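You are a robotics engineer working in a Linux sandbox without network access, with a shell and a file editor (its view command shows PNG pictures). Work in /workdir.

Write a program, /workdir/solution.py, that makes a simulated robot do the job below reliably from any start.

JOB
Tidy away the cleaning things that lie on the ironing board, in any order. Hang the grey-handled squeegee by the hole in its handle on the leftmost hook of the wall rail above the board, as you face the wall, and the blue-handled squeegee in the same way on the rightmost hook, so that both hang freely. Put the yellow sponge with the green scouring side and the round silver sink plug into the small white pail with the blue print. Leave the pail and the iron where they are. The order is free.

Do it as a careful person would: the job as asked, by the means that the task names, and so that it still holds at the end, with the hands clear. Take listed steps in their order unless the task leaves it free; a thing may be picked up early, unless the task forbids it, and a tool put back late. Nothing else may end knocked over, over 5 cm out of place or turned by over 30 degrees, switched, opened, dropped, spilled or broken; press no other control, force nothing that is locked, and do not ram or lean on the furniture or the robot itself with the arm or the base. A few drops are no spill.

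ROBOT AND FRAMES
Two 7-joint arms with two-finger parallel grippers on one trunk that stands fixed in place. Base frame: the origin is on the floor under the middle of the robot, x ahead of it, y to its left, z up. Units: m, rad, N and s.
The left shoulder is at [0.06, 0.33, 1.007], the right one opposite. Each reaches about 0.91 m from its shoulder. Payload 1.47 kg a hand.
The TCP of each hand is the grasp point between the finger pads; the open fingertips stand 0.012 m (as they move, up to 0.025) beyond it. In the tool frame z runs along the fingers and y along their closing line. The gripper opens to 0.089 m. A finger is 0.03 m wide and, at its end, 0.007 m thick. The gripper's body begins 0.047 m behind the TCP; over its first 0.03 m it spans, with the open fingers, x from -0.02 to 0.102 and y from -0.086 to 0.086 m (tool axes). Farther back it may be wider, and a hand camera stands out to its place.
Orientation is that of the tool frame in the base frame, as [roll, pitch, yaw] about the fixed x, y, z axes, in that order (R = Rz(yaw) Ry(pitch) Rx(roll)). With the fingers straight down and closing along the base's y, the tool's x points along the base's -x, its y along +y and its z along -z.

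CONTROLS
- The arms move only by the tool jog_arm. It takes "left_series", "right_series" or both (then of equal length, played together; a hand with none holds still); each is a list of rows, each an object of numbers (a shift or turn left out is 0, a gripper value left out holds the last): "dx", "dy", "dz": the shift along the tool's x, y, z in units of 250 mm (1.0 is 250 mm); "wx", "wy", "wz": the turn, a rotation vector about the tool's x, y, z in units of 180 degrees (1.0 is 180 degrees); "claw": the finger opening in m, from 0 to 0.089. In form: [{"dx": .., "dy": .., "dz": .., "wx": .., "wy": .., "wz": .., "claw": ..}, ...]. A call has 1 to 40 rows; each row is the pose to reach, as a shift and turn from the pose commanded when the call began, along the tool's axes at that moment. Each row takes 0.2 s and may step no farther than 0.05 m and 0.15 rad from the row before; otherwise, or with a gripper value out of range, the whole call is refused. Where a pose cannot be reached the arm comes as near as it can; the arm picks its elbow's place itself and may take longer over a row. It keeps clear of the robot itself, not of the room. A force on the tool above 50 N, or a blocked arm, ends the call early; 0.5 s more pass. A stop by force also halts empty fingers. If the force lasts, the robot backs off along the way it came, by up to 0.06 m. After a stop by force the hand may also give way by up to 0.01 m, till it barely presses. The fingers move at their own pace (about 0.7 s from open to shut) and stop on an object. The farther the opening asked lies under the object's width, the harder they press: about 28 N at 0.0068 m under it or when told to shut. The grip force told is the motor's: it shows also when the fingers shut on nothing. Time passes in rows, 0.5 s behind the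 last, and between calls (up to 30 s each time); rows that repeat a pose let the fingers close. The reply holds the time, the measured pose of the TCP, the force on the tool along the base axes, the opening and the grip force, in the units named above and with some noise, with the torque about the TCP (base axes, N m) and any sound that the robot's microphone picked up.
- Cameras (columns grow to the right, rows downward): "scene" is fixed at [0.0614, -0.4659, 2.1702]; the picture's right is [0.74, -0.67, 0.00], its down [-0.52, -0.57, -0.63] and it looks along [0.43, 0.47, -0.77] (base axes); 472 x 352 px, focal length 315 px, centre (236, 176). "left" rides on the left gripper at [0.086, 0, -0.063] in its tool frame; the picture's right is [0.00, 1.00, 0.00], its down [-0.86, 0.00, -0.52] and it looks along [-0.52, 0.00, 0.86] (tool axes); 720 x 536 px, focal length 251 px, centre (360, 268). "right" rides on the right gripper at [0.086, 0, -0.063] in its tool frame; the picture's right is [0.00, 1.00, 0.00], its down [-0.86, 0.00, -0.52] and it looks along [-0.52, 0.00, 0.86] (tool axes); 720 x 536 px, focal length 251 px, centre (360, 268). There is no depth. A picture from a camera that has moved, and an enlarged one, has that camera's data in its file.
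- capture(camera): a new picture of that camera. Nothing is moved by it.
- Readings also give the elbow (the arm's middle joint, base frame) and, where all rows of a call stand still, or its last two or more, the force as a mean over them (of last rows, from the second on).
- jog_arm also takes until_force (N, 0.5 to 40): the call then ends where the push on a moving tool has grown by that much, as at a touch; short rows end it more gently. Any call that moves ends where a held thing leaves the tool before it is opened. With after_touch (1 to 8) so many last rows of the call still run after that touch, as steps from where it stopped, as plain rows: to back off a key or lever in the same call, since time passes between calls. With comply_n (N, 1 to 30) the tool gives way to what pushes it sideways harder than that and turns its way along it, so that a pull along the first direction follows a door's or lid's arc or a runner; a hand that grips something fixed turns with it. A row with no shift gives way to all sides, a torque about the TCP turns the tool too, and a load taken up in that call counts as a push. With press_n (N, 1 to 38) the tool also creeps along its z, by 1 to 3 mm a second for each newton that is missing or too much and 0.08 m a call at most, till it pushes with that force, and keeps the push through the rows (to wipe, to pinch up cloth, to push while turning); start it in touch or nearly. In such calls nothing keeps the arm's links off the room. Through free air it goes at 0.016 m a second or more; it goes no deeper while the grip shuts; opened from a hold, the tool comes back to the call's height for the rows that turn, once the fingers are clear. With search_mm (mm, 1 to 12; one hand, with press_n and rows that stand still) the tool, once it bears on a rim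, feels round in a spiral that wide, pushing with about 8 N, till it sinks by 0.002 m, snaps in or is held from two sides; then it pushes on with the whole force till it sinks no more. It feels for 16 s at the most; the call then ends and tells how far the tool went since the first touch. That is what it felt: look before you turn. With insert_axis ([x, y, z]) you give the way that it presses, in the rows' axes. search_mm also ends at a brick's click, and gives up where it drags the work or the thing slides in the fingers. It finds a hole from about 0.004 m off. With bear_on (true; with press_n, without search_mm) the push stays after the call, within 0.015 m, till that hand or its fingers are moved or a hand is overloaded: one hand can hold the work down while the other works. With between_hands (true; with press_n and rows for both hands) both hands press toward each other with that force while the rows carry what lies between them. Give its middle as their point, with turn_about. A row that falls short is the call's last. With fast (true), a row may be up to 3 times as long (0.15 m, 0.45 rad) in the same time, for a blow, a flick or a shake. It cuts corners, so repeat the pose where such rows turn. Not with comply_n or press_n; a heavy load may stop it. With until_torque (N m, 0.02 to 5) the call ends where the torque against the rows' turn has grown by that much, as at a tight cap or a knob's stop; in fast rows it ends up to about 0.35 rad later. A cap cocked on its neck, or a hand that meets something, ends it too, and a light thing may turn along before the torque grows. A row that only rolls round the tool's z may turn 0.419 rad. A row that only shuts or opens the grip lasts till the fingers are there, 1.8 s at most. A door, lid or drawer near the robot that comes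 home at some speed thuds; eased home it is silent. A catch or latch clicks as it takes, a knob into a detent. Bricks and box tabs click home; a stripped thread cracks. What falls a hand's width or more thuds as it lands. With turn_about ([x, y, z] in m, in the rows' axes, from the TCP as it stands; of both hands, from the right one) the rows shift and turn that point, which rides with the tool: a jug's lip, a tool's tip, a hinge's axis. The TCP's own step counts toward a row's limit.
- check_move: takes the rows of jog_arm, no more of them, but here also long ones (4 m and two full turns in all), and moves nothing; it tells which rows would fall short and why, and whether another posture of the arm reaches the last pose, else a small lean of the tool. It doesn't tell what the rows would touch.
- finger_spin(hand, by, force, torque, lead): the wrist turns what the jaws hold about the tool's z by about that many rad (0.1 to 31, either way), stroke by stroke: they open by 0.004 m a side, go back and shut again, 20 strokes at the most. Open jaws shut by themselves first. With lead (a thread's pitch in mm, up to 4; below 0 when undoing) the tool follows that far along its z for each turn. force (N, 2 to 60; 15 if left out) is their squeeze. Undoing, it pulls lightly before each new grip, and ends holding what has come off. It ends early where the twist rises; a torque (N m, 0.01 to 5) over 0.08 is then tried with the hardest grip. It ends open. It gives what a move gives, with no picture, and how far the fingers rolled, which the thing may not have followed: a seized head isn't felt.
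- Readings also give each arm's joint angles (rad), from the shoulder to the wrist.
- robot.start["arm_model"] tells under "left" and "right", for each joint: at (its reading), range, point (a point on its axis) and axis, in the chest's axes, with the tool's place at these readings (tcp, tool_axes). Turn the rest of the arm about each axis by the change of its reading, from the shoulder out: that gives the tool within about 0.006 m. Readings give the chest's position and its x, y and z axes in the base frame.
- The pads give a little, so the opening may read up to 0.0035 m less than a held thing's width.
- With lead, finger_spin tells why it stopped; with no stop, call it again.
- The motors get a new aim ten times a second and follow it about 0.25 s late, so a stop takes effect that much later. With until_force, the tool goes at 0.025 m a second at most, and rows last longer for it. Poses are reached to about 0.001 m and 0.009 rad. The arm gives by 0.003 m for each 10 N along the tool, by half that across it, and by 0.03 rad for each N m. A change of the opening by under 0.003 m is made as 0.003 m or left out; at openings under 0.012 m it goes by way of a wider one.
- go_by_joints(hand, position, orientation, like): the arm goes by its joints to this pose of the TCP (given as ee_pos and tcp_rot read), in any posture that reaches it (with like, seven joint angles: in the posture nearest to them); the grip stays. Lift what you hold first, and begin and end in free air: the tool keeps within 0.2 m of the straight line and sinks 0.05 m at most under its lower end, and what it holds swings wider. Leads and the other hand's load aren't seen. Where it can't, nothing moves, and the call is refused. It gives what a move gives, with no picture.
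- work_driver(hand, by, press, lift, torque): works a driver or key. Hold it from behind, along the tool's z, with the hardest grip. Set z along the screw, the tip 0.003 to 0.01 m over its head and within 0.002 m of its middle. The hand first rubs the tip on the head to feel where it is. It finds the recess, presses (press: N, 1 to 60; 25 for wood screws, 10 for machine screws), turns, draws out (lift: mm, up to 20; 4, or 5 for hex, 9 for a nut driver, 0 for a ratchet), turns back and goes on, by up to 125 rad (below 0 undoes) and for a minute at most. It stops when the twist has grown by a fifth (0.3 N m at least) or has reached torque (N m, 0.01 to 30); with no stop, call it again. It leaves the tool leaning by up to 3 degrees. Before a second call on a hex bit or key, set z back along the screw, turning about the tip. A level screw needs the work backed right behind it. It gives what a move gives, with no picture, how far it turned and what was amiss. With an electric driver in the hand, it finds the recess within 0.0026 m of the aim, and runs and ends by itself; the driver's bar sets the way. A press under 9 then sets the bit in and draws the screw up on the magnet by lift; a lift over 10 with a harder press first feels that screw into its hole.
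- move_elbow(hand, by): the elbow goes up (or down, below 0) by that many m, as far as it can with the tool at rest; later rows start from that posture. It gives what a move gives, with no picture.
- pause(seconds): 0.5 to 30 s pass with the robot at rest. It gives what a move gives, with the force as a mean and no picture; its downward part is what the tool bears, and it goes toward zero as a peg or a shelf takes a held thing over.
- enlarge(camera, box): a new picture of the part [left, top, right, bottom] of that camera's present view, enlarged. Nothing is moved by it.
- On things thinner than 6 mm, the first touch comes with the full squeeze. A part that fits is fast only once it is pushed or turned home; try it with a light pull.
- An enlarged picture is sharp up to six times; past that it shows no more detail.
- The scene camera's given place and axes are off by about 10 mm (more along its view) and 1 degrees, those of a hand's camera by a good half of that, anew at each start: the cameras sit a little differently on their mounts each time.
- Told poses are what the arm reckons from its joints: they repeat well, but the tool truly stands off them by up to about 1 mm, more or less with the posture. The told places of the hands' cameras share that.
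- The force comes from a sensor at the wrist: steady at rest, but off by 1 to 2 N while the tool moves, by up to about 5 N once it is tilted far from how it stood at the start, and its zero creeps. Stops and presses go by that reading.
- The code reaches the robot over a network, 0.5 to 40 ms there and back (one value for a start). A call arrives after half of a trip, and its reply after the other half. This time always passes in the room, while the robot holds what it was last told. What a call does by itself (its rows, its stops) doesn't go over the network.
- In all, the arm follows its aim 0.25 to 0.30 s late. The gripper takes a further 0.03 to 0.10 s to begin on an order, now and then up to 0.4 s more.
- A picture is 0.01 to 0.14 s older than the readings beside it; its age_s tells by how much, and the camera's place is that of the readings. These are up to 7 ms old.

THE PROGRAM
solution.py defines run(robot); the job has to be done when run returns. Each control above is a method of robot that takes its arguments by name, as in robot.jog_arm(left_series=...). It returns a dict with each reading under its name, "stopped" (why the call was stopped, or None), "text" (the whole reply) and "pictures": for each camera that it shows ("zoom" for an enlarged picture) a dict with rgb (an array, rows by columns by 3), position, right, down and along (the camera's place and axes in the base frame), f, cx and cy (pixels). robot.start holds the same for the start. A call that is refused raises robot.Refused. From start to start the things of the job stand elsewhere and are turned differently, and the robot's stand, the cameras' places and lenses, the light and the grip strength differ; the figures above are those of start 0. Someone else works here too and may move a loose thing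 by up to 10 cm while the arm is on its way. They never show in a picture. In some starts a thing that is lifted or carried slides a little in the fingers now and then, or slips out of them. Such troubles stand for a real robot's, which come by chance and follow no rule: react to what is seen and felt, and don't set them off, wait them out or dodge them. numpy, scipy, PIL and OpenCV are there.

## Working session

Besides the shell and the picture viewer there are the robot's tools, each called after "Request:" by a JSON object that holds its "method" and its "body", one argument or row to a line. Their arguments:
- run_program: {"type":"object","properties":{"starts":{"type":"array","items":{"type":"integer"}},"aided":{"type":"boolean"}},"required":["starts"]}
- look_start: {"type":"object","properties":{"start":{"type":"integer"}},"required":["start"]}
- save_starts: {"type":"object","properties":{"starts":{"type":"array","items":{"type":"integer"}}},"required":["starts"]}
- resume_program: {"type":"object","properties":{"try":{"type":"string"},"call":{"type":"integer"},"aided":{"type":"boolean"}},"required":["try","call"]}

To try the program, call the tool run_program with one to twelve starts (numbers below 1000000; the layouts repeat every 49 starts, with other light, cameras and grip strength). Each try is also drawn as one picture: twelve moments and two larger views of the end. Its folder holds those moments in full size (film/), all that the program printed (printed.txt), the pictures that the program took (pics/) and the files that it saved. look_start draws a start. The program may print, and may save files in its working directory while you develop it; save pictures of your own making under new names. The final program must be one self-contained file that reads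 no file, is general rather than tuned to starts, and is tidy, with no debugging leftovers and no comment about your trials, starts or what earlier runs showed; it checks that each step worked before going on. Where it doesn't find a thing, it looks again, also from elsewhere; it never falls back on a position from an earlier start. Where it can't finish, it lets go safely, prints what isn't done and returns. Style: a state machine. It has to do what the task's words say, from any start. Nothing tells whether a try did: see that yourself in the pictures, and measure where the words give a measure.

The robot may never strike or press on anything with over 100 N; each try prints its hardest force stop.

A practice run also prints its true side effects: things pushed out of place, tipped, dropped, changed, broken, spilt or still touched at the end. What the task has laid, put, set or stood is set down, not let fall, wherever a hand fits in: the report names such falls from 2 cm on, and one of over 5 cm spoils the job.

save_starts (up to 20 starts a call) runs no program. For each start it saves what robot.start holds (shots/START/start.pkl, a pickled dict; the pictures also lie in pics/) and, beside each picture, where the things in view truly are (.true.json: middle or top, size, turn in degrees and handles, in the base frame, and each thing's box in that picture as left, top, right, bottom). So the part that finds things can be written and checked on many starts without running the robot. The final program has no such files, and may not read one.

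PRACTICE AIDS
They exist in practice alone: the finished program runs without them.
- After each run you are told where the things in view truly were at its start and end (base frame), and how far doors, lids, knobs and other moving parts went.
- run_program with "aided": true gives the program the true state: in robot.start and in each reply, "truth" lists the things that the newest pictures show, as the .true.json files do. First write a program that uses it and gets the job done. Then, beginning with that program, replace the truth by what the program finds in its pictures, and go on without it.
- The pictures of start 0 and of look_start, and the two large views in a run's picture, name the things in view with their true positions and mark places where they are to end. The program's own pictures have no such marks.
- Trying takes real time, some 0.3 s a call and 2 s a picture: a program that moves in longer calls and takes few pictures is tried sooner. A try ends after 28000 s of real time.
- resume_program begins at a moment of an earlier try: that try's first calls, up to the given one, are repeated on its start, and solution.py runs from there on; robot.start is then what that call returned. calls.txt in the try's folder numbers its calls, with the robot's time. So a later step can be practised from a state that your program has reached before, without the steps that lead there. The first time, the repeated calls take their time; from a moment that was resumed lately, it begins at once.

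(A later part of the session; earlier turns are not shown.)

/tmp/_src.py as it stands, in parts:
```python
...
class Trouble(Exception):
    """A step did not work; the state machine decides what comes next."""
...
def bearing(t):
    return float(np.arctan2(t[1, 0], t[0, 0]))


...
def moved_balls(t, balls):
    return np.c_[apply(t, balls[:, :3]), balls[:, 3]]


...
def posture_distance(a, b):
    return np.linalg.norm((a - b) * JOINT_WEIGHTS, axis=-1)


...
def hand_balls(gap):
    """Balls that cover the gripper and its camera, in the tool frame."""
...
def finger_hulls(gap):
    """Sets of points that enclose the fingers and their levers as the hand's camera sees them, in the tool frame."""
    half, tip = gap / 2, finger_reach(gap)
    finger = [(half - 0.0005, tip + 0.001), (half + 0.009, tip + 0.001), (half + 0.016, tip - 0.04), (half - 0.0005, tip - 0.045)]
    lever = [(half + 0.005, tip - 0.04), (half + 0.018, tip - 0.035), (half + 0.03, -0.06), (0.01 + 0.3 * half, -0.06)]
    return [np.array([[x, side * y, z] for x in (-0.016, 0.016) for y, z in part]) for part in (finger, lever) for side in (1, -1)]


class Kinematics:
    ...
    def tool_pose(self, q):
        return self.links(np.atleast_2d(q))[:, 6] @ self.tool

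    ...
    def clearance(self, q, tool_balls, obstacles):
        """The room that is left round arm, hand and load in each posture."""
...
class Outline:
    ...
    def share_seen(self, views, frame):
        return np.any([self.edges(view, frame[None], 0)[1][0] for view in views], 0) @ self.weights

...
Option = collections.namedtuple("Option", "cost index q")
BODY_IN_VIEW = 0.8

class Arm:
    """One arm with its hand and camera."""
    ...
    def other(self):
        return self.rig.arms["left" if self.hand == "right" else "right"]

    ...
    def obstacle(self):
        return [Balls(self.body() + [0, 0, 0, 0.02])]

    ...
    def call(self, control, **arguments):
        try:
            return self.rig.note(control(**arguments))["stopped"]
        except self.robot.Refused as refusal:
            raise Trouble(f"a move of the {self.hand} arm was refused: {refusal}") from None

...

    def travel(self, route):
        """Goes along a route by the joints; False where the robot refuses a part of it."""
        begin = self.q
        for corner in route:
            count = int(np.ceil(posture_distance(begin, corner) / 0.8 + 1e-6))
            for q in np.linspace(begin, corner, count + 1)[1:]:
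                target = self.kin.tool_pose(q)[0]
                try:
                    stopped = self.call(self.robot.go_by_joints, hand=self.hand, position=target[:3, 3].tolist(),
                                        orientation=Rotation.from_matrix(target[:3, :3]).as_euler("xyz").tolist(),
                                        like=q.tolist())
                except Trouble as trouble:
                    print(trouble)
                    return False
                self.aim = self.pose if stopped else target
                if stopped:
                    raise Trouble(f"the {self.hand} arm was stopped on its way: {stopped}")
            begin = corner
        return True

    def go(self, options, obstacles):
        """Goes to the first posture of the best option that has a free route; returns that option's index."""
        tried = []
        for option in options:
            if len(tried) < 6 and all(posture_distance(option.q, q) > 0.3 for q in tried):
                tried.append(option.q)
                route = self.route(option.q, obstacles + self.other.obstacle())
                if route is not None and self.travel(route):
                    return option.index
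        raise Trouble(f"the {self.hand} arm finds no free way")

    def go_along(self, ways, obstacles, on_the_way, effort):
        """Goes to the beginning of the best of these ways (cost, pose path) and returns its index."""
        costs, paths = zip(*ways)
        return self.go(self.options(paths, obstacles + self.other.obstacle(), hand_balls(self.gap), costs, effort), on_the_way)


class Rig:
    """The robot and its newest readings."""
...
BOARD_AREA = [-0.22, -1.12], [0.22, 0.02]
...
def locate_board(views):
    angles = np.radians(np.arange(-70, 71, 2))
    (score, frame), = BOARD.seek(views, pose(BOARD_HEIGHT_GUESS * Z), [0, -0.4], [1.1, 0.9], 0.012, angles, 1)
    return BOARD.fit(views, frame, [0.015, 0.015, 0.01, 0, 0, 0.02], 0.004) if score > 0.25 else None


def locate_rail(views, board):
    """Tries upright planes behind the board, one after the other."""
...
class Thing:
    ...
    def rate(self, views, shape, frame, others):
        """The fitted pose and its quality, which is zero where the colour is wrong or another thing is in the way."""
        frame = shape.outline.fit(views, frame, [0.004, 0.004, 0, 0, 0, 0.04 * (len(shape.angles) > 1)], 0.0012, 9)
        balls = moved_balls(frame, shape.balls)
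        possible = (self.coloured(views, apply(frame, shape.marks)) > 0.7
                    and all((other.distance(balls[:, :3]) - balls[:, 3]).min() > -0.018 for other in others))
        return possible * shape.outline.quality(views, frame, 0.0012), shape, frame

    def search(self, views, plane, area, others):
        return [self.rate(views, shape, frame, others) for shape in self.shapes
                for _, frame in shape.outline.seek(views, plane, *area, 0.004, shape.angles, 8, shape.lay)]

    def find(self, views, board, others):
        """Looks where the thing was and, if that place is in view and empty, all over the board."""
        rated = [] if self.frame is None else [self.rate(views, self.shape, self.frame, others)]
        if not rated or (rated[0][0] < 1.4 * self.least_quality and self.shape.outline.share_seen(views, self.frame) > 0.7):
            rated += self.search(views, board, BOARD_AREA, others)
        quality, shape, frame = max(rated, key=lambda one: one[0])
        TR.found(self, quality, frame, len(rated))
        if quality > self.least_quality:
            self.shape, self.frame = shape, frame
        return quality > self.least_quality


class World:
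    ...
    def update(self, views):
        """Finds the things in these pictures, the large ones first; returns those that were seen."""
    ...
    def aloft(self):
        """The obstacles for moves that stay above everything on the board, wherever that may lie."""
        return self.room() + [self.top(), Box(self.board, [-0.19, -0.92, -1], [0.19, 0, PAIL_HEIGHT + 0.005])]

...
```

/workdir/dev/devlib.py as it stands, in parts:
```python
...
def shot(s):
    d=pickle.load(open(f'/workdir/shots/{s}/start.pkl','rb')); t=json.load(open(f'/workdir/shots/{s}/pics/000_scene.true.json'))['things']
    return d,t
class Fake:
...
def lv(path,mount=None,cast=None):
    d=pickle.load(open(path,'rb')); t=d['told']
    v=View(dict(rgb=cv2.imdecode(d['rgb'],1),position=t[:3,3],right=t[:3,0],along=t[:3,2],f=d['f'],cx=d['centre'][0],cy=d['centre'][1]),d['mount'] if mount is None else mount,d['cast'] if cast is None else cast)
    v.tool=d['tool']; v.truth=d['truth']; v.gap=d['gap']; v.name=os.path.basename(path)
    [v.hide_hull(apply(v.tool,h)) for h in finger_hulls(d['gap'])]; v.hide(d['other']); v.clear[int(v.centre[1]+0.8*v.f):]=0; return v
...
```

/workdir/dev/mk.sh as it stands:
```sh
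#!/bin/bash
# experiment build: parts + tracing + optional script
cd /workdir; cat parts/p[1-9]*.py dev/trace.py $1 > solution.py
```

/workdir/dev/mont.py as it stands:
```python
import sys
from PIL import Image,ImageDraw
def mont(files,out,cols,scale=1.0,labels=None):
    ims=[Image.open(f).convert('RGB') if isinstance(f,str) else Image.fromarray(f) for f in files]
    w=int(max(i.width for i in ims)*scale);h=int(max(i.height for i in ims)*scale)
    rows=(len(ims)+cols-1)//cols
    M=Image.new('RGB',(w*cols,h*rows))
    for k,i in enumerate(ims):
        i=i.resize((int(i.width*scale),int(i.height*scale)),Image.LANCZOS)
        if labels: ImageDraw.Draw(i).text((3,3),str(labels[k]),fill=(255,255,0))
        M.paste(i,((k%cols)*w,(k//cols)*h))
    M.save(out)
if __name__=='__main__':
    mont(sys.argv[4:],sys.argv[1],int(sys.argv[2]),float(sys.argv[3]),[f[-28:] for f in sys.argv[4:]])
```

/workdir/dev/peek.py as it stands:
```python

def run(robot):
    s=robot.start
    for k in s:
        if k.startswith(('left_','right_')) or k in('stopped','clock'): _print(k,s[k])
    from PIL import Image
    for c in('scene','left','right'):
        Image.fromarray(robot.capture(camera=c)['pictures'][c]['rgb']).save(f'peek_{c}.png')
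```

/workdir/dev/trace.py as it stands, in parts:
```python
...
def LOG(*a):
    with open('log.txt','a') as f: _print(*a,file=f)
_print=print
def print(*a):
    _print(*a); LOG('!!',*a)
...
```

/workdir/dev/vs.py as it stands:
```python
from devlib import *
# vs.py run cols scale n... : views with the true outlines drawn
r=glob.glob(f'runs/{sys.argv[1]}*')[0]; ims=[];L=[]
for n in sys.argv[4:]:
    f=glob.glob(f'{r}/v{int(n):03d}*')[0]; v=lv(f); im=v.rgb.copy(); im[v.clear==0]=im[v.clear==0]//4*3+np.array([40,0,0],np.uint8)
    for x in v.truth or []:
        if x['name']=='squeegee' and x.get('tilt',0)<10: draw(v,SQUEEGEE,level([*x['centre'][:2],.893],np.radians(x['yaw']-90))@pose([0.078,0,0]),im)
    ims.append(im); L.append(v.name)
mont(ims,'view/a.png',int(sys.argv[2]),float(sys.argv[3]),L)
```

View /workdir/view/a.png

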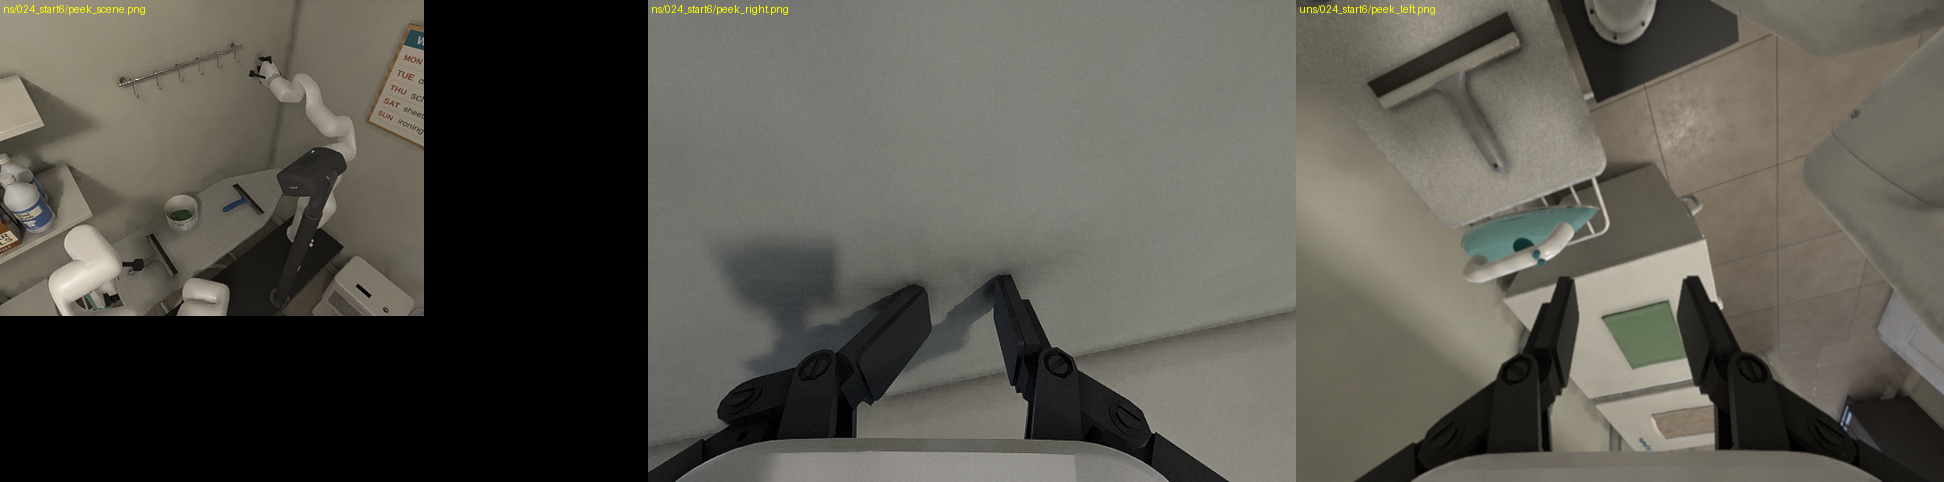

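```bash
cd /workdir && cat > dev/t10.py <<'E'
from devlib import *
s=6
V=[lv(f) for f in sorted(glob.glob(f'runs/023_start{s}/v*find_rail*.pkl'))]
d,t=shot(s)
b=locate_board([lv(f) for f in sorted(glob.glob(f'runs/023_start{s}/v*start*.pkl'))]); b[2,3]=.879
r=locate_rail(V,b); print(r[:3,3],np.degrees(bearing(r)),b[:3,3],np.degrees(bearing(b)))
rig=Rig(Fake(d,t)); a=rig.arms['right']; w=World(b); w.rail=r
q=np.array([0.88, -0.232, -1.136, 1.515, -1.665, 0.052, 0.01]); print(a.kin.tool_pose(q)[0], a.kin.clearance(q[None],hand_balls(0.053),w.aloft()))
hb=moved_balls(a.kin.tool_pose(q)[0],hand_balls(0.058)); print((hb[:,0]+hb[:,3]).max())
E
python dev/t10.py; cp dev/peek.py /tmp/peek.py; cat >dev/peek2.py <<'E'

def run(robot):
    s=robot.start
    for k in s:
        if k.startswith(('right_')) or k in('stopped','clock','text'): _print(k,s[k])
E
bash dev/mk.sh dev/peek2.py
```

```text
  # rail [0.34 0.34 0.34 0.09 0.09 0.34 0.27 0.3  0.27 0.3  0.27 0.3  0.08 0.09 0.08 0.09 0.27 0.3 ]
[0.5893 0.2015 1.5551] 0.1071863788578771 [0.3593 0.5769 0.879 ] 0.21568646815367212
[[ 0.3028 -0.1796  0.936   0.6317]
 [ 0.9436 -0.0817 -0.321  -0.5087]
 [ 0.1341  0.9803  0.1447  1.4691]
 [ 0.      0.      0.      1.    ]] [-0.0001]
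0.6604651895195133
```

Request:
{"method": "resume_program", "body": {
  "try": "023_start6",
  "call": 399
}}

```text
start 6: the program ran to its end; ended at 599 s after 0 calls; force stops 0; side effects: none; picture: runs/025_start6/film.png
truly, at the start (base frame, m): plug middle [0.24, 0.034, 0.893], turned -90.0 degrees; yogurt pail middle [0.442, 0.163, 0.937], turned 6.0 degrees; squeegee middle [0.351, 0.415, 0.892], turned 179.0 degrees; left laundry hook rail hook top [0.59, 0.2, 1.555], turned -90.0 degrees; squeegee middle [0.348, -0.128, 0.892], turned 174.0 degrees; right laundry hook rail hook top [0.59, -0.3, 1.555], turned -90.0 degrees; sponge middle [0.22, 0.148, 0.895], turned 35.0 degrees; pail handle middle [0.447, 0.116, 0.949], turned to -0.0 degrees (shut 0.0, open 200.0); wool wash bottle middle [0.406, 0.657, 1.465], turned -117.0 degrees; wool wash bottle middle [0.502, 0.656, 1.465], turned -98.0 degrees; iron heat dial middle [0.375, 0.643, 0.939], turned to 0.0 degrees (shut 0.0, open 270.0)
truly, at the end (base frame, m): plug middle [0.443, 0.192, 0.897], turned -150.0 degrees; yogurt pail middle [0.442, 0.163, 0.937], turned 6.0 degrees; squeegee middle [0.351, 0.415, 0.892], turned 179.0 degrees; left laundry hook rail hook top [0.59, 0.2, 1.555], turned -90.0 degrees; squeegee middle [0.348, -0.128, 0.892], turned 174.0 degrees; right laundry hook rail hook top [0.59, -0.3, 1.555], turned -90.0 degrees; sponge middle [0.443, 0.168, 0.921], turned -87.0 degrees; wool wash bottle middle [0.406, 0.657, 1.465], turned -117.0 degrees; cedar balls box middle [0.397, 0.768, 1.43], turned -93.0 degrees; iron heat dial middle [0.375, 0.643, 0.939], turned to 0.0 degrees (shut 0.0, open 270.0); wool wash bottle middle [0.502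, 0.656, 1.465], turned -98.0 degrees; cedar balls box middle [0.477, 0.769, 1.43], turned -89.0 degrees; iron middle [0.36, 0.643, 0.936], turned 0.0 degrees
truly, parts that move: pail handle turns from 0 (shut) to 200 (open) degrees: -0 at the start, -0 to -0 on the way, -0 at the end; iron heat dial turns from 0 (shut) to 270 (open) degrees: 0 at the start, 0 to 0 on the way, 0 at the end
stopped None
text clock: 599.1
left_ee_pos: [0.1455, 0.5649, 1.2469]
left_tcp_rot: [3.138, 0.002, -1.918]
left_ft_force: [0.1, 0.4, -0.7]
left_ft_torque: [-0.04, -0.01, -0.02]
left_finger_gap: 0.0529
left_finger_force: 0.0
left_joint angles: [0.869, -1.115, -0.424, 1.566, -0.707, 2.536, -1.855]
left_elbow: [-0.08, 0.5291, 1.1789]
right_ee_pos: [0.3425, -0.6735, 1.3162]
right_tcp_rot: [2.492, 0.511, 0.99]
right_ft_force: [-0.2, 0.2, 1.0]
right_ft_torque: [0.1, 0.04, 0.02]
right_finger_gap: 0.0524
right_finger_force: 0.0
right_joint angles: [0.187, -0.639, -0.501, 1.806, -0.883, 1.33, -1.52]
right_elbow: [-0.0711, -0.38, 1.2701]
chest position: [0.0, 0.0, 1.007]
chest axes: [[1.0, 0.0001, 0.0], [-0.0001, 1.0, 0.0], [0.0, 0.0, 1.0]]
clock 599.1
right_ee_pos [0.3425, -0.6735, 1.3162]
right_tcp_rot [2.492, 0.511, 0.99]
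right_ft_force [-0.2, 0.2, 1.0]
right_ft_torque [0.1, 0.04, 0.02]
right_finger_gap 0.0524
right_finger_force 0.0
right_joint angles [0.187, -0.639, -0.501, 1.806, -0.883, 1.33, -1.52]
right_elbow [-0.0711, -0.38, 1.2701]
```

```bash
cd /workdir && cat > dev/ed.py <<'E'
class Ed:
    def __init__(s,name):
        import glob; s.p=glob.glob(f'/workdir/parts/{name}*')[0] if not name.startswith('/') else name; s.s=open(s.p).read()
    def rep(s,a,b):
        assert s.s.count(a)==1,(s.s.count(a),a); s.s=s.s.replace(a,b); open(s.p,'w').write(s.s); return s
    def cut(s,a,b,new):
        assert s.s.count(a)==1,(s.s.count(a),a); i=s.s.index(a); j=len(s.s) if b is None else s.s.index(b,i+1); s.s=s.s[:i]+new+s.s[j:]; open(s.p,'w').write(s.s); return s
E
python - <<'E'
import sys; sys.path.insert(0,'dev'); from ed import Ed
Ed('p6').rep("BODY_IN_VIEW = 0.8","BODY_IN_VIEW = 0.95").cut('    def travel(self, route):','    def go_along(','''    def travel(self, route):
        """Goes along a route by the joints; False where the robot refuses a step or takes another posture."""
        begin = self.q
        for corner in route:
            count = int(np.ceil(posture_distance(begin, corner) / 0.6 + 1e-6))
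            for q in np.linspace(begin, corner, count + 1)[1:]:
                target = self.kin.tool_pose(q)[0]
                try:
                    stopped = self.call(self.robot.go_by_joints, hand=self.hand, position=target[:3, 3].tolist(),
                                        orientation=Rotation.from_matrix(target[:3, :3]).as_euler("xyz").tolist(),
                                        like=q.tolist())
                except Trouble as trouble:
                    print(trouble)
                    return False
                self.aim = self.pose if stopped else target
                if stopped:
                    raise Trouble(f"the {self.hand} arm was stopped on its way: {stopped}")
                if posture_distance(self.q, q) > 0.15:
                    return False
            begin = corner
        return True

    def go(self, options, obstacles):
        """Goes to the first posture of the best option that has a free route; returns that option's index."""
        tried = []
        for option in options:
            if len(tried) < 6 and all(posture_distance(option.q, q) > 0.3 for q in tried):
                tried.append(option.q)
                route = self.route(option.q, obstacles + self.other.obstacle())
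                if route is not None and self.travel(route):
                    return option.index
        raise Trouble(f"the {self.hand} arm finds no free way")

''')
Ed('p2').rep("(half + 0.03, -0.06), (0.01 + 0.3 * half, -0.06)","(half + 0.035, -0.07), (0.008 + 0.3 * half, -0.07)")
Ed('p7').rep('''        rated = [] if self.frame is None else [self.rate(views, self.shape, self.frame, others)]
        if not rated or (rated[0][0] < 1.4 * self.least_quality and self.shape.outline.share_seen(views, self.frame) > 0.7):
            rated += self.search(views, board, BOARD_AREA, others)
''','''        rated, share = [], 1
        if self.frame is not None:
            share = self.shape.outline.share_seen(views, self.frame)
            quality, shape, frame = self.rate(views, self.shape, self.frame, others)
            rated.append((quality / max(share, 0.45), shape, frame))
        if share > 0.4 and not (rated and rated[0][0] > 1.3 * self.least_quality):
            rated += self.search(views, board, BOARD_AREA, others)
''')
Ed('/workdir/dev/devlib.py').rep("0.8*v.f","0.95*v.f")
open('dev/trace.py','a').write('''
_call=Arm.call
def _called(self,control,**a):
    if 'like' not in a: return _call(self,control,**a)
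    q0=self.q; t0=self.rig.readings['clock']; like=np.array(a['like']); rec=dict(hand=self.hand,q0=q0,like=like,other=self.other.q,gap=self.gap)
    try: r=_call(self,control,**a); rec.update(q=self.q,dt=self.rig.readings['clock']-t0,stopped=r)
    except Trouble as t:
        rec.update(refused=str(t)); LOG('   JOINT refused',q0,like); raise
    finally:
        with open('joints.pkl','ab') as f: pickle.dump(rec,f)
    if posture_distance(self.q,like)>0.05: LOG('   JOINT off %.2f'%posture_distance(self.q,like),'dt %.1f'%rec['dt'],q0,like,self.q)
    return r
Arm.call=_called
''')
E
bash dev/mk.sh; python dev/vs.py 023_start18 2 1 19 20; grep -n -B6 -A3 "pail is not seen" runs/023_start18/log.txt
```

```text
77-    view 23
78-> carry t=153 call 99
79-> go_to_pail t=153 call 99
80-> put_in_pail t=155 call 100
81-    view 24
82-    found pail q0.18 [ 0.5927 -0.2854] -44 
83:!! put_in_pail: the pail is not seen
84-> recover t=155 call 101
85-    view 25
86-> carry t=157 call 103
```

Request:
{"method": "run_program", "body": {
  "starts": [39,18,30,6],
  "aided": true
}}

```text
start 39: the program ran to its end; ended at 558 s after 404 calls; force stops 0; side effects: none; picture: runs/026_start39/film.png
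truly, at the start (base frame, m): plug middle [0.26, -0.136, 0.893], turned -69.0 degrees; yogurt pail middle [0.415, -0.088, 0.937], turned 4.0 degrees; squeegee middle [0.407, 0.19, 0.892], turned -108.0 degrees; left laundry hook rail hook top [0.59, 0.2, 1.555], turned -90.0 degrees; squeegee middle [0.315, -0.313, 0.892], turned -1.0 degrees; right laundry hook rail hook top [0.59, -0.3, 1.555], turned -90.0 degrees; sponge middle [0.262, -0.022, 0.895], turned 89.0 degrees; iron heat dial middle [0.375, 0.468, 0.939], turned to 0.0 degrees (shut 0.0, open 270.0); pail handle middle [0.418, -0.135, 0.949], turned to -0.0 degrees (shut 0.0, open 200.0); iron middle [0.36, 0.468, 0.936], turned 0.0 degrees; wool wash bottle middle [0.406, 0.657, 1.465], turned -117.0 degrees; wool wash bottle middle [0.502, 0.656, 1.465], turned -98.0 degrees
truly, at the end (base frame, m): yogurt pail middle [0.415, -0.088, 0.937], turned 4.0 degrees; squeegee middle [0.585, 0.2, 1.472], turned 89.0 degrees; left laundry hook rail hook top [0.59, 0.2, 1.555], turned -90.0 degrees; squeegee middle [0.585, -0.3, 1.472], turned 89.0 degrees; right laundry hook rail hook top [0.59, -0.3, 1.555], turned -90.0 degrees; sponge middle [0.413, -0.1, 0.92], turned 128.0 degrees; wool wash bottle middle [0.406, 0.657, 1.465], turned -117.0 degrees; cedar balls box middle [0.397, 0.768, 1.43], turned -93.0 degrees; iron heat dial middle [0.375, 0.468, 0.939], turned to 0.0 degrees (shut 0.0, open 270.0); wool wash bottle middle [0.502, 0.656, 1.465], turned -98.0 degrees; cedar balls box middle [0.477, 0.769, 1.43], turned -89.0 degrees; iron middle [0.36, 0.468, 0.936], turned 0.0 degrees
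truly, parts that move: iron heat dial turns from 0 (shut) to 270 (open) degrees: 0 at the start, 0 to 0 on the way, 0 at the end; pail handle turns from 0 (shut) to 200 (open) degrees: -0 at the start, -0 to -0 on the way, -0 at the end
grasp: the fingers did not close on the sink plug
all is tidied away

start 18: the program ran to its end; ended at 387 s after 282 calls; force stops 8, the hardest at 104 N; side effects: none; picture: runs/026_start18/film.png
truly, at the start (base frame, m): plug middle [0.245, -0.324, 0.893], turned -139.0 degrees; yogurt pail middle [0.592, -0.284, 0.937], turned -134.0 degrees; squeegee middle [0.747, -0.103, 0.892], turned -21.0 degrees; left laundry hook rail hook top [0.7, -0.276, 1.555], turned -135.0 degrees; squeegee middle [0.329, -0.442, 0.892], turned -135.0 degrees; right laundry hook rail hook top [0.346, -0.629, 1.555], turned -135.0 degrees; sponge middle [0.469, -0.094, 0.895], turned 49.0 degrees; pail handle middle [0.558, -0.25, 0.949], turned to -0.0 degrees (shut 0.0, open 200.0); ironing board middle [0.471, -0.3, 0.439], turned -135.0 degrees
truly, at the end (base frame, m): plug middle [0.619, -0.291, 0.897], turned 70.0 degrees; yogurt pail middle [0.592, -0.284, 0.937], turned -134.0 degrees; squeegee middle [0.697, -0.273, 1.472], turned 51.0 degrees; left laundry hook rail hook top [0.7, -0.276, 1.555], turned -135.0 degrees; squeegee middle [0.329, -0.442, 0.892], turned -135.0 degrees; right laundry hook rail hook top [0.346, -0.629, 1.555], turned -135.0 degrees; sponge middle [0.6, -0.272, 0.92], turned 9.0 degrees
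truly, parts that move: pail handle turns from 0 (shut) to 200 (open) degrees: -0 at the start, -0 to -0 on the way, -0 at the end; iron heat dial turns from 0 (shut) to 270 (open) degrees: 0 at the start, 0 to 0 on the way, 0 at the end
thread: the hole does not go on to the hook
thread: the hole does not go on to the hook
recover: the right hand did not get there: stopped in row 4 (right hand): the force on the tool passed its limit at 65 N (the readings are from after the stop); the commanded pose is now the measured one
sight_hook: the right arm finds no free way
sight_hook: the right arm finds no free way
go_to_place: the right arm was stopped on its way: stopped (right hand): the force on the tool passed its limit at 72 N (the readings are from after the stop); the commanded pose is now the measured one
go_to_place: the right arm was stopped on its way: stopped (right hand): the force on the tool passed its limit at 62 N (the readings are from after the stop); the commanded pose is now the measured one
go_to_place: the right arm was stopped on its way: stopped (right hand): the force on the tool passed its limit at 63 N (the readings are from after the stop); the commanded pose is now the measured one
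go_to_place: the right arm was stopped on its way: stopped (right hand): the force on the tool passed its limit at 59 N (the readings are from after the stop); the commanded pose is now the measured one
go_to_place: the right arm was stopped on its way: stopped (right hand): the force on the tool passed its limit at 85 N (the readings are from after the stop); the commanded pose is now the measured one
go_to_place: the right arm was stopped on its way: stopped (right hand): the force on the tool passed its limit at 104 N (the readings are from after the stop); the commanded pose is now the measured one
go_to_place: the right arm was stopped on its way: stopped (right hand): the force on the tool passed its limit at 64 N (the readings are from after the stop); the commanded pose is now the measured one
not done: grey squeegee, blue squeegee

start 30: the program ran to its end; ended at 1114 s after 850 calls; force stops 0; side effects: squeegee on the floor; picture: runs/026_start30/film.png
truly, at the start (base frame, m): plug middle [0.256, -0.13, 0.893], turned -90.0 degrees; yogurt pail middle [0.492, -0.048, 0.937], turned -175.0 degrees; squeegee middle [0.47, 0.237, 0.892], turned -111.0 degrees; left laundry hook rail hook top [0.79, 0.1, 1.555], turned -90.0 degrees; squeegee middle [0.354, -0.281, 0.892], turned -180.0 degrees; right laundry hook rail hook top [0.79, -0.4, 1.555], turned -90.0 degrees; sponge middle [0.271, -0.025, 0.895], turned 82.0 degrees; iron heat dial middle [0.391, 0.479, 0.939], turned to 0.0 degrees (shut 0.0, open 270.0); iron middle [0.376, 0.479, 0.936], turned 0.0 degrees; wool wash bottle middle [0.606, 0.557, 1.465], turned -117.0 degrees
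truly, at the end (base frame, m): yogurt pail middle [0.492, -0.048, 0.937], turned -175.0 degrees; squeegee middle [0.57, 0.049, 0.012], turned 91.0 degrees; left laundry hook rail hook top [0.79, 0.1, 1.555], turned -90.0 degrees; squeegee middle [0.785, -0.4, 1.472], turned 90.0 degrees; right laundry hook rail hook top [0.79, -0.4, 1.555], turned -90.0 degrees; sponge middle [0.506, -0.046, 0.92], turned 65.0 degrees; iron heat dial middle [0.391, 0.479, 0.939], turned to 0.0 degrees (shut 0.0, open 270.0); iron middle [0.376, 0.479, 0.936], turned 0.0 degrees
truly, parts that move: iron heat dial turns from 0 (shut) to 270 (open) degrees: 0 at the start, 0 to 0 on the way, 0 at the end; pail handle turns from 0 (shut) to 200 (open) degrees: -0 at the start, -0 to -0 on the way, -0 at the end
thread: the hole does not go on to the hook
sight_hook: the right arm finds no free way
sight_hook: the right arm finds no free way
sight_hook: the right arm finds no free way
thread: the hole does not go on to the hook
sight_hook: the right arm finds no free way
sight_hook: the right arm finds no free way
sight_hook: the right arm finds no free way
thread: the hole does not go on to the hook
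sight_hook: the right arm finds no free way
sight_hook: the right arm finds no free way
sight_hook: the right arm finds no free way
thread: the hole does not go on to the hook
thread: the right hand did not get there: out of reach
sight_hook: the right arm finds no free way
sight_hook: the right arm finds no free way
thread: the hole does not go on to the hook
thread: the right hand did not get there: out of reach
sight_hook: the right arm finds no free way
sight_hook: the right arm finds no free way
thread: the hole does not go on to the hook
thread: the hole does not go on to the hook
sight_hook: the right arm finds no free way
sight_hook: the right arm finds no free way
align: the grey squeegee is not where it was
thread: the hole does not go on to the hook
sight_hook: the left arm finds no free way
sight_hook: the left arm finds no free way
sight_hook: the left arm finds no free way
thread: the hole does not go on to the hook
not done: grey squeegee

start 6: the program ran to its end; ended at 444 s after 342 calls; force stops 0; side effects: none; picture: runs/026_start6/film.png
truly, at the start (base frame, m): plug middle [0.24, 0.034, 0.893], turned -90.0 degrees; yogurt pail middle [0.442, 0.163, 0.937], turned 6.0 degrees; squeegee middle [0.351, 0.415, 0.892], turned 179.0 degrees; left laundry hook rail hook top [0.59, 0.2, 1.555], turned -90.0 degrees; squeegee middle [0.348, -0.128, 0.892], turned 174.0 degrees; right laundry hook rail hook top [0.59, -0.3, 1.555], turned -90.0 degrees; sponge middle [0.22, 0.148, 0.895], turned 35.0 degrees; pail handle middle [0.447, 0.116, 0.949], turned to -0.0 degrees (shut 0.0, open 200.0); wool wash bottle middle [0.406, 0.657, 1.465], turned -117.0 degrees; wool wash bottle middle [0.502, 0.656, 1.465], turned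 -98.0 degrees; iron heat dial middle [0.375, 0.643, 0.939], turned to 0.0 degrees (shut 0.0, open 270.0)
truly, at the end (base frame, m): yogurt pail middle [0.442, 0.163, 0.937], turned 6.0 degrees; squeegee middle [0.585, 0.2, 1.472], turned 89.0 degrees; left laundry hook rail hook top [0.59, 0.2, 1.555], turned -90.0 degrees; squeegee middle [0.585, -0.3, 1.472], turned 89.0 degrees; right laundry hook rail hook top [0.59, -0.3, 1.555], turned -90.0 degrees; sponge middle [0.443, 0.168, 0.921], turned -89.0 degrees; wool wash bottle middle [0.406, 0.657, 1.465], turned -117.0 degrees; cedar balls box middle [0.397, 0.768, 1.43], turned -93.0 degrees; wool wash bottle middle [0.502, 0.656, 1.465], turned -98.0 degrees; cedar balls box middle [0.477, 0.769, 1.43], turned -89.0 degrees; iron middle [0.36, 0.643, 0.936], turned 0.0 degrees
truly, parts that move: pail handle turns from 0 (shut) to 200 (open) degrees: -0 at the start, -0 to -0 on the way, -0 at the end; iron heat dial turns from 0 (shut) to 270 (open) degrees: 0 at the start, 0 to 0 on the way, 0 at the end
a move of the right arm was refused: it found no way there; nothing moved
a move of the right arm was refused: it found no way there; nothing moved
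all is tidied away
```

```bash
cd /workdir; grep -v "found\|view" runs/026_start18/log.txt | sed -n '/approach.*squeegee/,$p' | cut -c1-150 | head -90
```

```text
> approach t=190 call 135 grey squeegee right lean 35 cost 5.0 shift
   JOINT off 0.14 dt 1.4 [ 1.468 -0.204 -1.026  1.979 -0.747  1.171  1.48 ] [ 1.3049  0.022  -1.0531  1.7687 -0.3117  1.2483  0.9109] [ 1.382  0.024 -
   JOINT off 0.10 dt 1.4 [ 1.129  0.243 -1.063  1.557  0.115  1.325  0.347] [ 0.9788  0.4741 -1.1072  1.348   0.5588  1.4029 -0.2272] [ 0.948  0.445 -
   JOINT off 0.11 dt 1.4 [ 0.948  0.445 -1.044  1.353  0.51   1.386 -0.206] [ 0.8158  0.7001 -1.1343  1.1377  0.9941  1.4803 -0.7963] [ 0.792  0.667 -
   JOINT off 0.13 dt 1.4 [ 0.792  0.667 -1.061  1.145  0.934  1.45  -0.78 ] [ 0.6527  0.9262 -1.1614  0.9273  1.4294  1.5576 -1.3654] [ 0.635  0.888 -
> align t=202 call 141
> grasp t=211 call 147
  # gap 0.0288 27.2
> carry t=217 call 151
> go_to_place t=217 call 151
   JOINT off 0.07 dt 3.0 [ 0.637  0.881 -1.056  0.939  1.332  1.503 -1.354] [ 0.7788  0.6525 -0.9564  1.2124  1.2497  1.5774 -1.5114] [ 0.801  0.67  -
   JOINT off 0.11 dt 1.0 [ 0.801  0.67  -1.004  1.213  1.279  1.597 -1.513] [ 0.9206  0.424  -0.8569  1.4857  1.1673  1.6517 -1.6688] [ 0.97   0.44  -
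   JOINT off 0.08 dt 1.9 [ 0.97   0.44  -0.925  1.494  1.196  1.669 -1.679] [ 0.7825  0.1636 -0.7835  1.693   0.8747  1.6612 -1.8411] [ 0.747  0.15  -
   JOINT off 0.09 dt 1.1 [ 0.747  0.15  -0.737  1.702  0.864  1.644 -1.834] [ 0.6445 -0.0969 -0.71    1.9003  0.5821  1.6707 -2.0135] [ 0.696 -0.103 -
> set_down t=225 call 157
> choose t=238 call 163
> approach t=238 call 163 grey squeegee right lean 60 cost 2.0 
   JOINT off 0.07 dt 1.6 [ 0.627 -0.496 -0.559  2.136  0.115  1.824 -1.363] [ 0.8065 -0.6546 -0.5222  2.1638 -0.0781  1.9548 -0.5079] [ 0.766 -0.646 -
   JOINT off 0.15 dt 1.6 [ 0.941 -0.799 -0.457  2.194 -0.26   2.086  0.321] [ 1.1189 -0.9561 -0.4144  2.2205 -0.4511  2.2236  1.1802] [ 1.026 -0.929 -
   JOINT off 0.15 dt 1.3 [ 1.026 -0.929 -0.375  2.231 -0.442  2.189  1.112] [ 1.1159 -0.7724 -0.3006  2.3862 -0.7343  1.9772  1.6648] [ 1.023 -0.756 -
> align t=250 call 170
> grasp t=260 call 176
  # gap 0.0292 28.0
> carry t=265 call 180
> sight_hook t=265 call 180
  # handle [-1.7  0.2  2.5  4.   8.1 -2.1] 0.39
   JOINT off 0.09 dt 2.0 [ 1.14  -0.59  -0.204  2.552 -1.023  1.745  2.157] [ 1.0832 -0.3917 -0.2809  2.1121 -1.0905  1.4697  1.7148] [ 1.136 -0.4   -
   JOINT off 0.07 dt 1.3 [ 1.136 -0.4   -0.319  2.112 -1.108  1.485  1.726] [ 1.0265 -0.1934 -0.3577  1.6723 -1.1581  1.1944  1.2726] [ 0.984 -0.192 -
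   JOINT off 0.12 dt 2.0 [ 0.984 -0.192 -0.323  1.676 -1.15   1.185  1.271] [ 0.9697  0.0049 -0.4346  1.2324 -1.2256  0.9191  0.8305] [ 0.901  0.005 -
  # Style(entry=20, spin=36, last=82, cost=0.9942857142857142) [ 0.901  0.005 -0.365  1.23  -1.227  0.922  0.831]
  # hook [ 0.6999 -0.2761  1.5565] [ 2.2 -0.7  1.9] 0.35
> thread t=276 call 191
  # handle [-0.  -0.5  0.4  3.2  4.2 -6. ] 0.43
  # handle [-0.   0.3  0.1  0.4  2.3  3.3] 0.43
  # thread 0 [ 0.  -0.4 -0.5] [0. 0. 0.] [ 0.94 -0.04 -0.58  1.08 -0.81  0.89  0.41]
  # thread 1 [-0.5  0.4 -1. ] [0. 0. 0.] [ 0.93 -0.03 -0.58  1.05 -0.76  0.92  0.39]
  # thread 2 [-1.8 -0.5 -0.7] [0. 0. 0.] [ 0.93 -0.02 -0.58  1.04 -0.74  0.93  0.39]
  # handle [  4.8   0.4   9.2  -3.4 -36.7  10.4] 0.31
!! thread: the hole does not go on to the hook
> recover t=292 call 207
> carry t=297 call 209
> sight_hook t=297 call 209
  # handle [ -5.8   0.2   3.4  -0.7 -77.   -2.8] 0.37
   JOINT off 0.05 dt 2.1 [ 0.934 -0.475 -0.291  1.66  -1.396  1.005  0.827] [ 0.9185 -0.3332 -0.292   1.6108 -1.3026  0.9689  0.8075] [ 0.949 -0.34  -
   JOINT off 0.17 dt 1.1 [ 0.949 -0.34  -0.312  1.613 -1.321  0.983  0.813] [ 1.0425 -0.1171 -0.4916  1.3516 -1.156   0.9845  0.7502] [ 0.939 -0.119 -
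   JOINT off 0.13 dt 1.8 [ 0.939 -0.119 -0.405  1.356 -1.14   0.969  0.744] [ 0.9916  0.0888 -0.4868  1.0898 -1.0452  1.0165  0.7018] [ 0.925  0.084 -
  # Style(entry=20, spin=36, last=82, cost=0.9942857142857142) [ 0.925  0.084 -0.408  1.093 -1.059  1.023  0.709]
  # hook [ 0.6993 -0.2759  1.5569] [ 1.6 -1.   2.3] 0.31
> thread t=307 call 220
  # handle [ -0.2  -0.4   1.6   1.8 -49.8  -2.1] 0.42
  # handle [ -0.3  -0.1  -0.3   0.9 -18.7  -0.8] 0.43
  # thread 0 [-0.6 -0.4  0.4] [0. 0. 0.] [ 0.6   0.36 -0.57  0.37 -0.27  1.29  0.1 ]
  # thread 1 [-0.5 -0.   0.3] [0. 0. 0.] [ 0.61  0.35 -0.57  0.39 -0.28  1.29  0.11]
  # thread 2 [-0.2 -1.1  0.5] [0. 0. 0.] [ 0.61  0.35 -0.57  0.39 -0.26  1.3   0.11]
  # handle [  0.3   0.6   0.7   2.7 -13.9   1.5] 0.42
  # thread 3 [-2.1 -0.9  1.7] [0. 0. 0.] [ 0.59  0.36 -0.57  0.37 -0.25  1.31  0.11]
  # thread 4 [-2.3 -1.5  1.1] [-0.2 -0.3 -0.1] [ 0.59  0.36 -0.56  0.37 -0.25  1.32  0.11]
  # handle [  0.2  -0.5   1.    3.3 -14.7  -1.9] 0.4
  # thread 5 [-0.8 -2.3  0.4] [-0.3 -0.7 -0.1] [ 1.    0.16 -0.81  0.8  -0.48  1.11  0.21]
  # thread 6 [ 1.4 -1.8 14. ] [-0.2 -1.  -0.1] [ 1.15  0.05 -0.79  1.01 -0.88  1.04  0.49]
  # thread 7 [-1.5 -8.4 33.4] [ 0.1 -1.2  0.1] [ 1.21 -0.   -0.76  1.2  -1.26  1.03  0.84]
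!! thread: the hole does not go on to the hook
> recover t=338 call 251
   stopped: stopped in row 4 (right hand): the force on the tool passed its limit at 65 N (the readings are from after the stop); the commanded pose i
!! recover: the right hand did not get there: stopped in row 4 (right hand): the force on the tool passed its limit at 65 N (the readings are from aft
> recover t=342 call 254
> carry t=344 call 255
> sight_hook t=344 call 255
  # handle [  6.7  -3.2  -0.1   0.8  -7.7 -17.5] 0.14
!! sight_hook: the right arm finds no free way
> recover t=346 call 257
> carry t=347 call 258
> sight_hook t=347 call 258
  # handle [  5.1  -0.2  -0.6   3.9 -10.3  -1.2] 0.16
!! sight_hook: the right arm finds no free way
> recover t=349 call 260
> carry t=350 call 261
> go_to_place t=350 call 261
   stopped: stopped (right hand): the force on the tool passed its limit at 72 N (the readings are from after the stop); the commanded pose is now the
   JOINT off 0.44 dt 2.5 [ 1.229 -0.066 -0.801  1.098 -0.846  1.08   0.41 ] [ 1.2464 -0.2218 -0.6936  1.4433 -0.8733  1.2515  0.8292] [ 1.211 -0.07  -
!! go_to_place: the right arm was stopped on its way: stopped (right hand): the force on the tool passed its limit at 72 N (the readings are from afte
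> recover t=353 call 262
> carry t=354 call 263
> go_to_place t=354 call 263
   stopped: stopped (right hand): the force on the tool passed its limit at 62 N (the readings are from after the stop); the commanded pose is now the
   JOINT off 0.38 dt 2.5 [ 1.213 -0.072 -0.792  1.131 -0.841  1.066  0.473] [ 1.2391  0.1217 -0.7079  1.4041 -0.7797  1.0291  0.9969] [ 1.183 -0.03  -
!! go_to_place: the right arm was stopped on its way: stopped (right hand): the force on the tool passed its limit at 62 N (the readings are from afte
> recover t=357 call 264
> carry t=358 call 265
> go_to_place t=358 call 265
```

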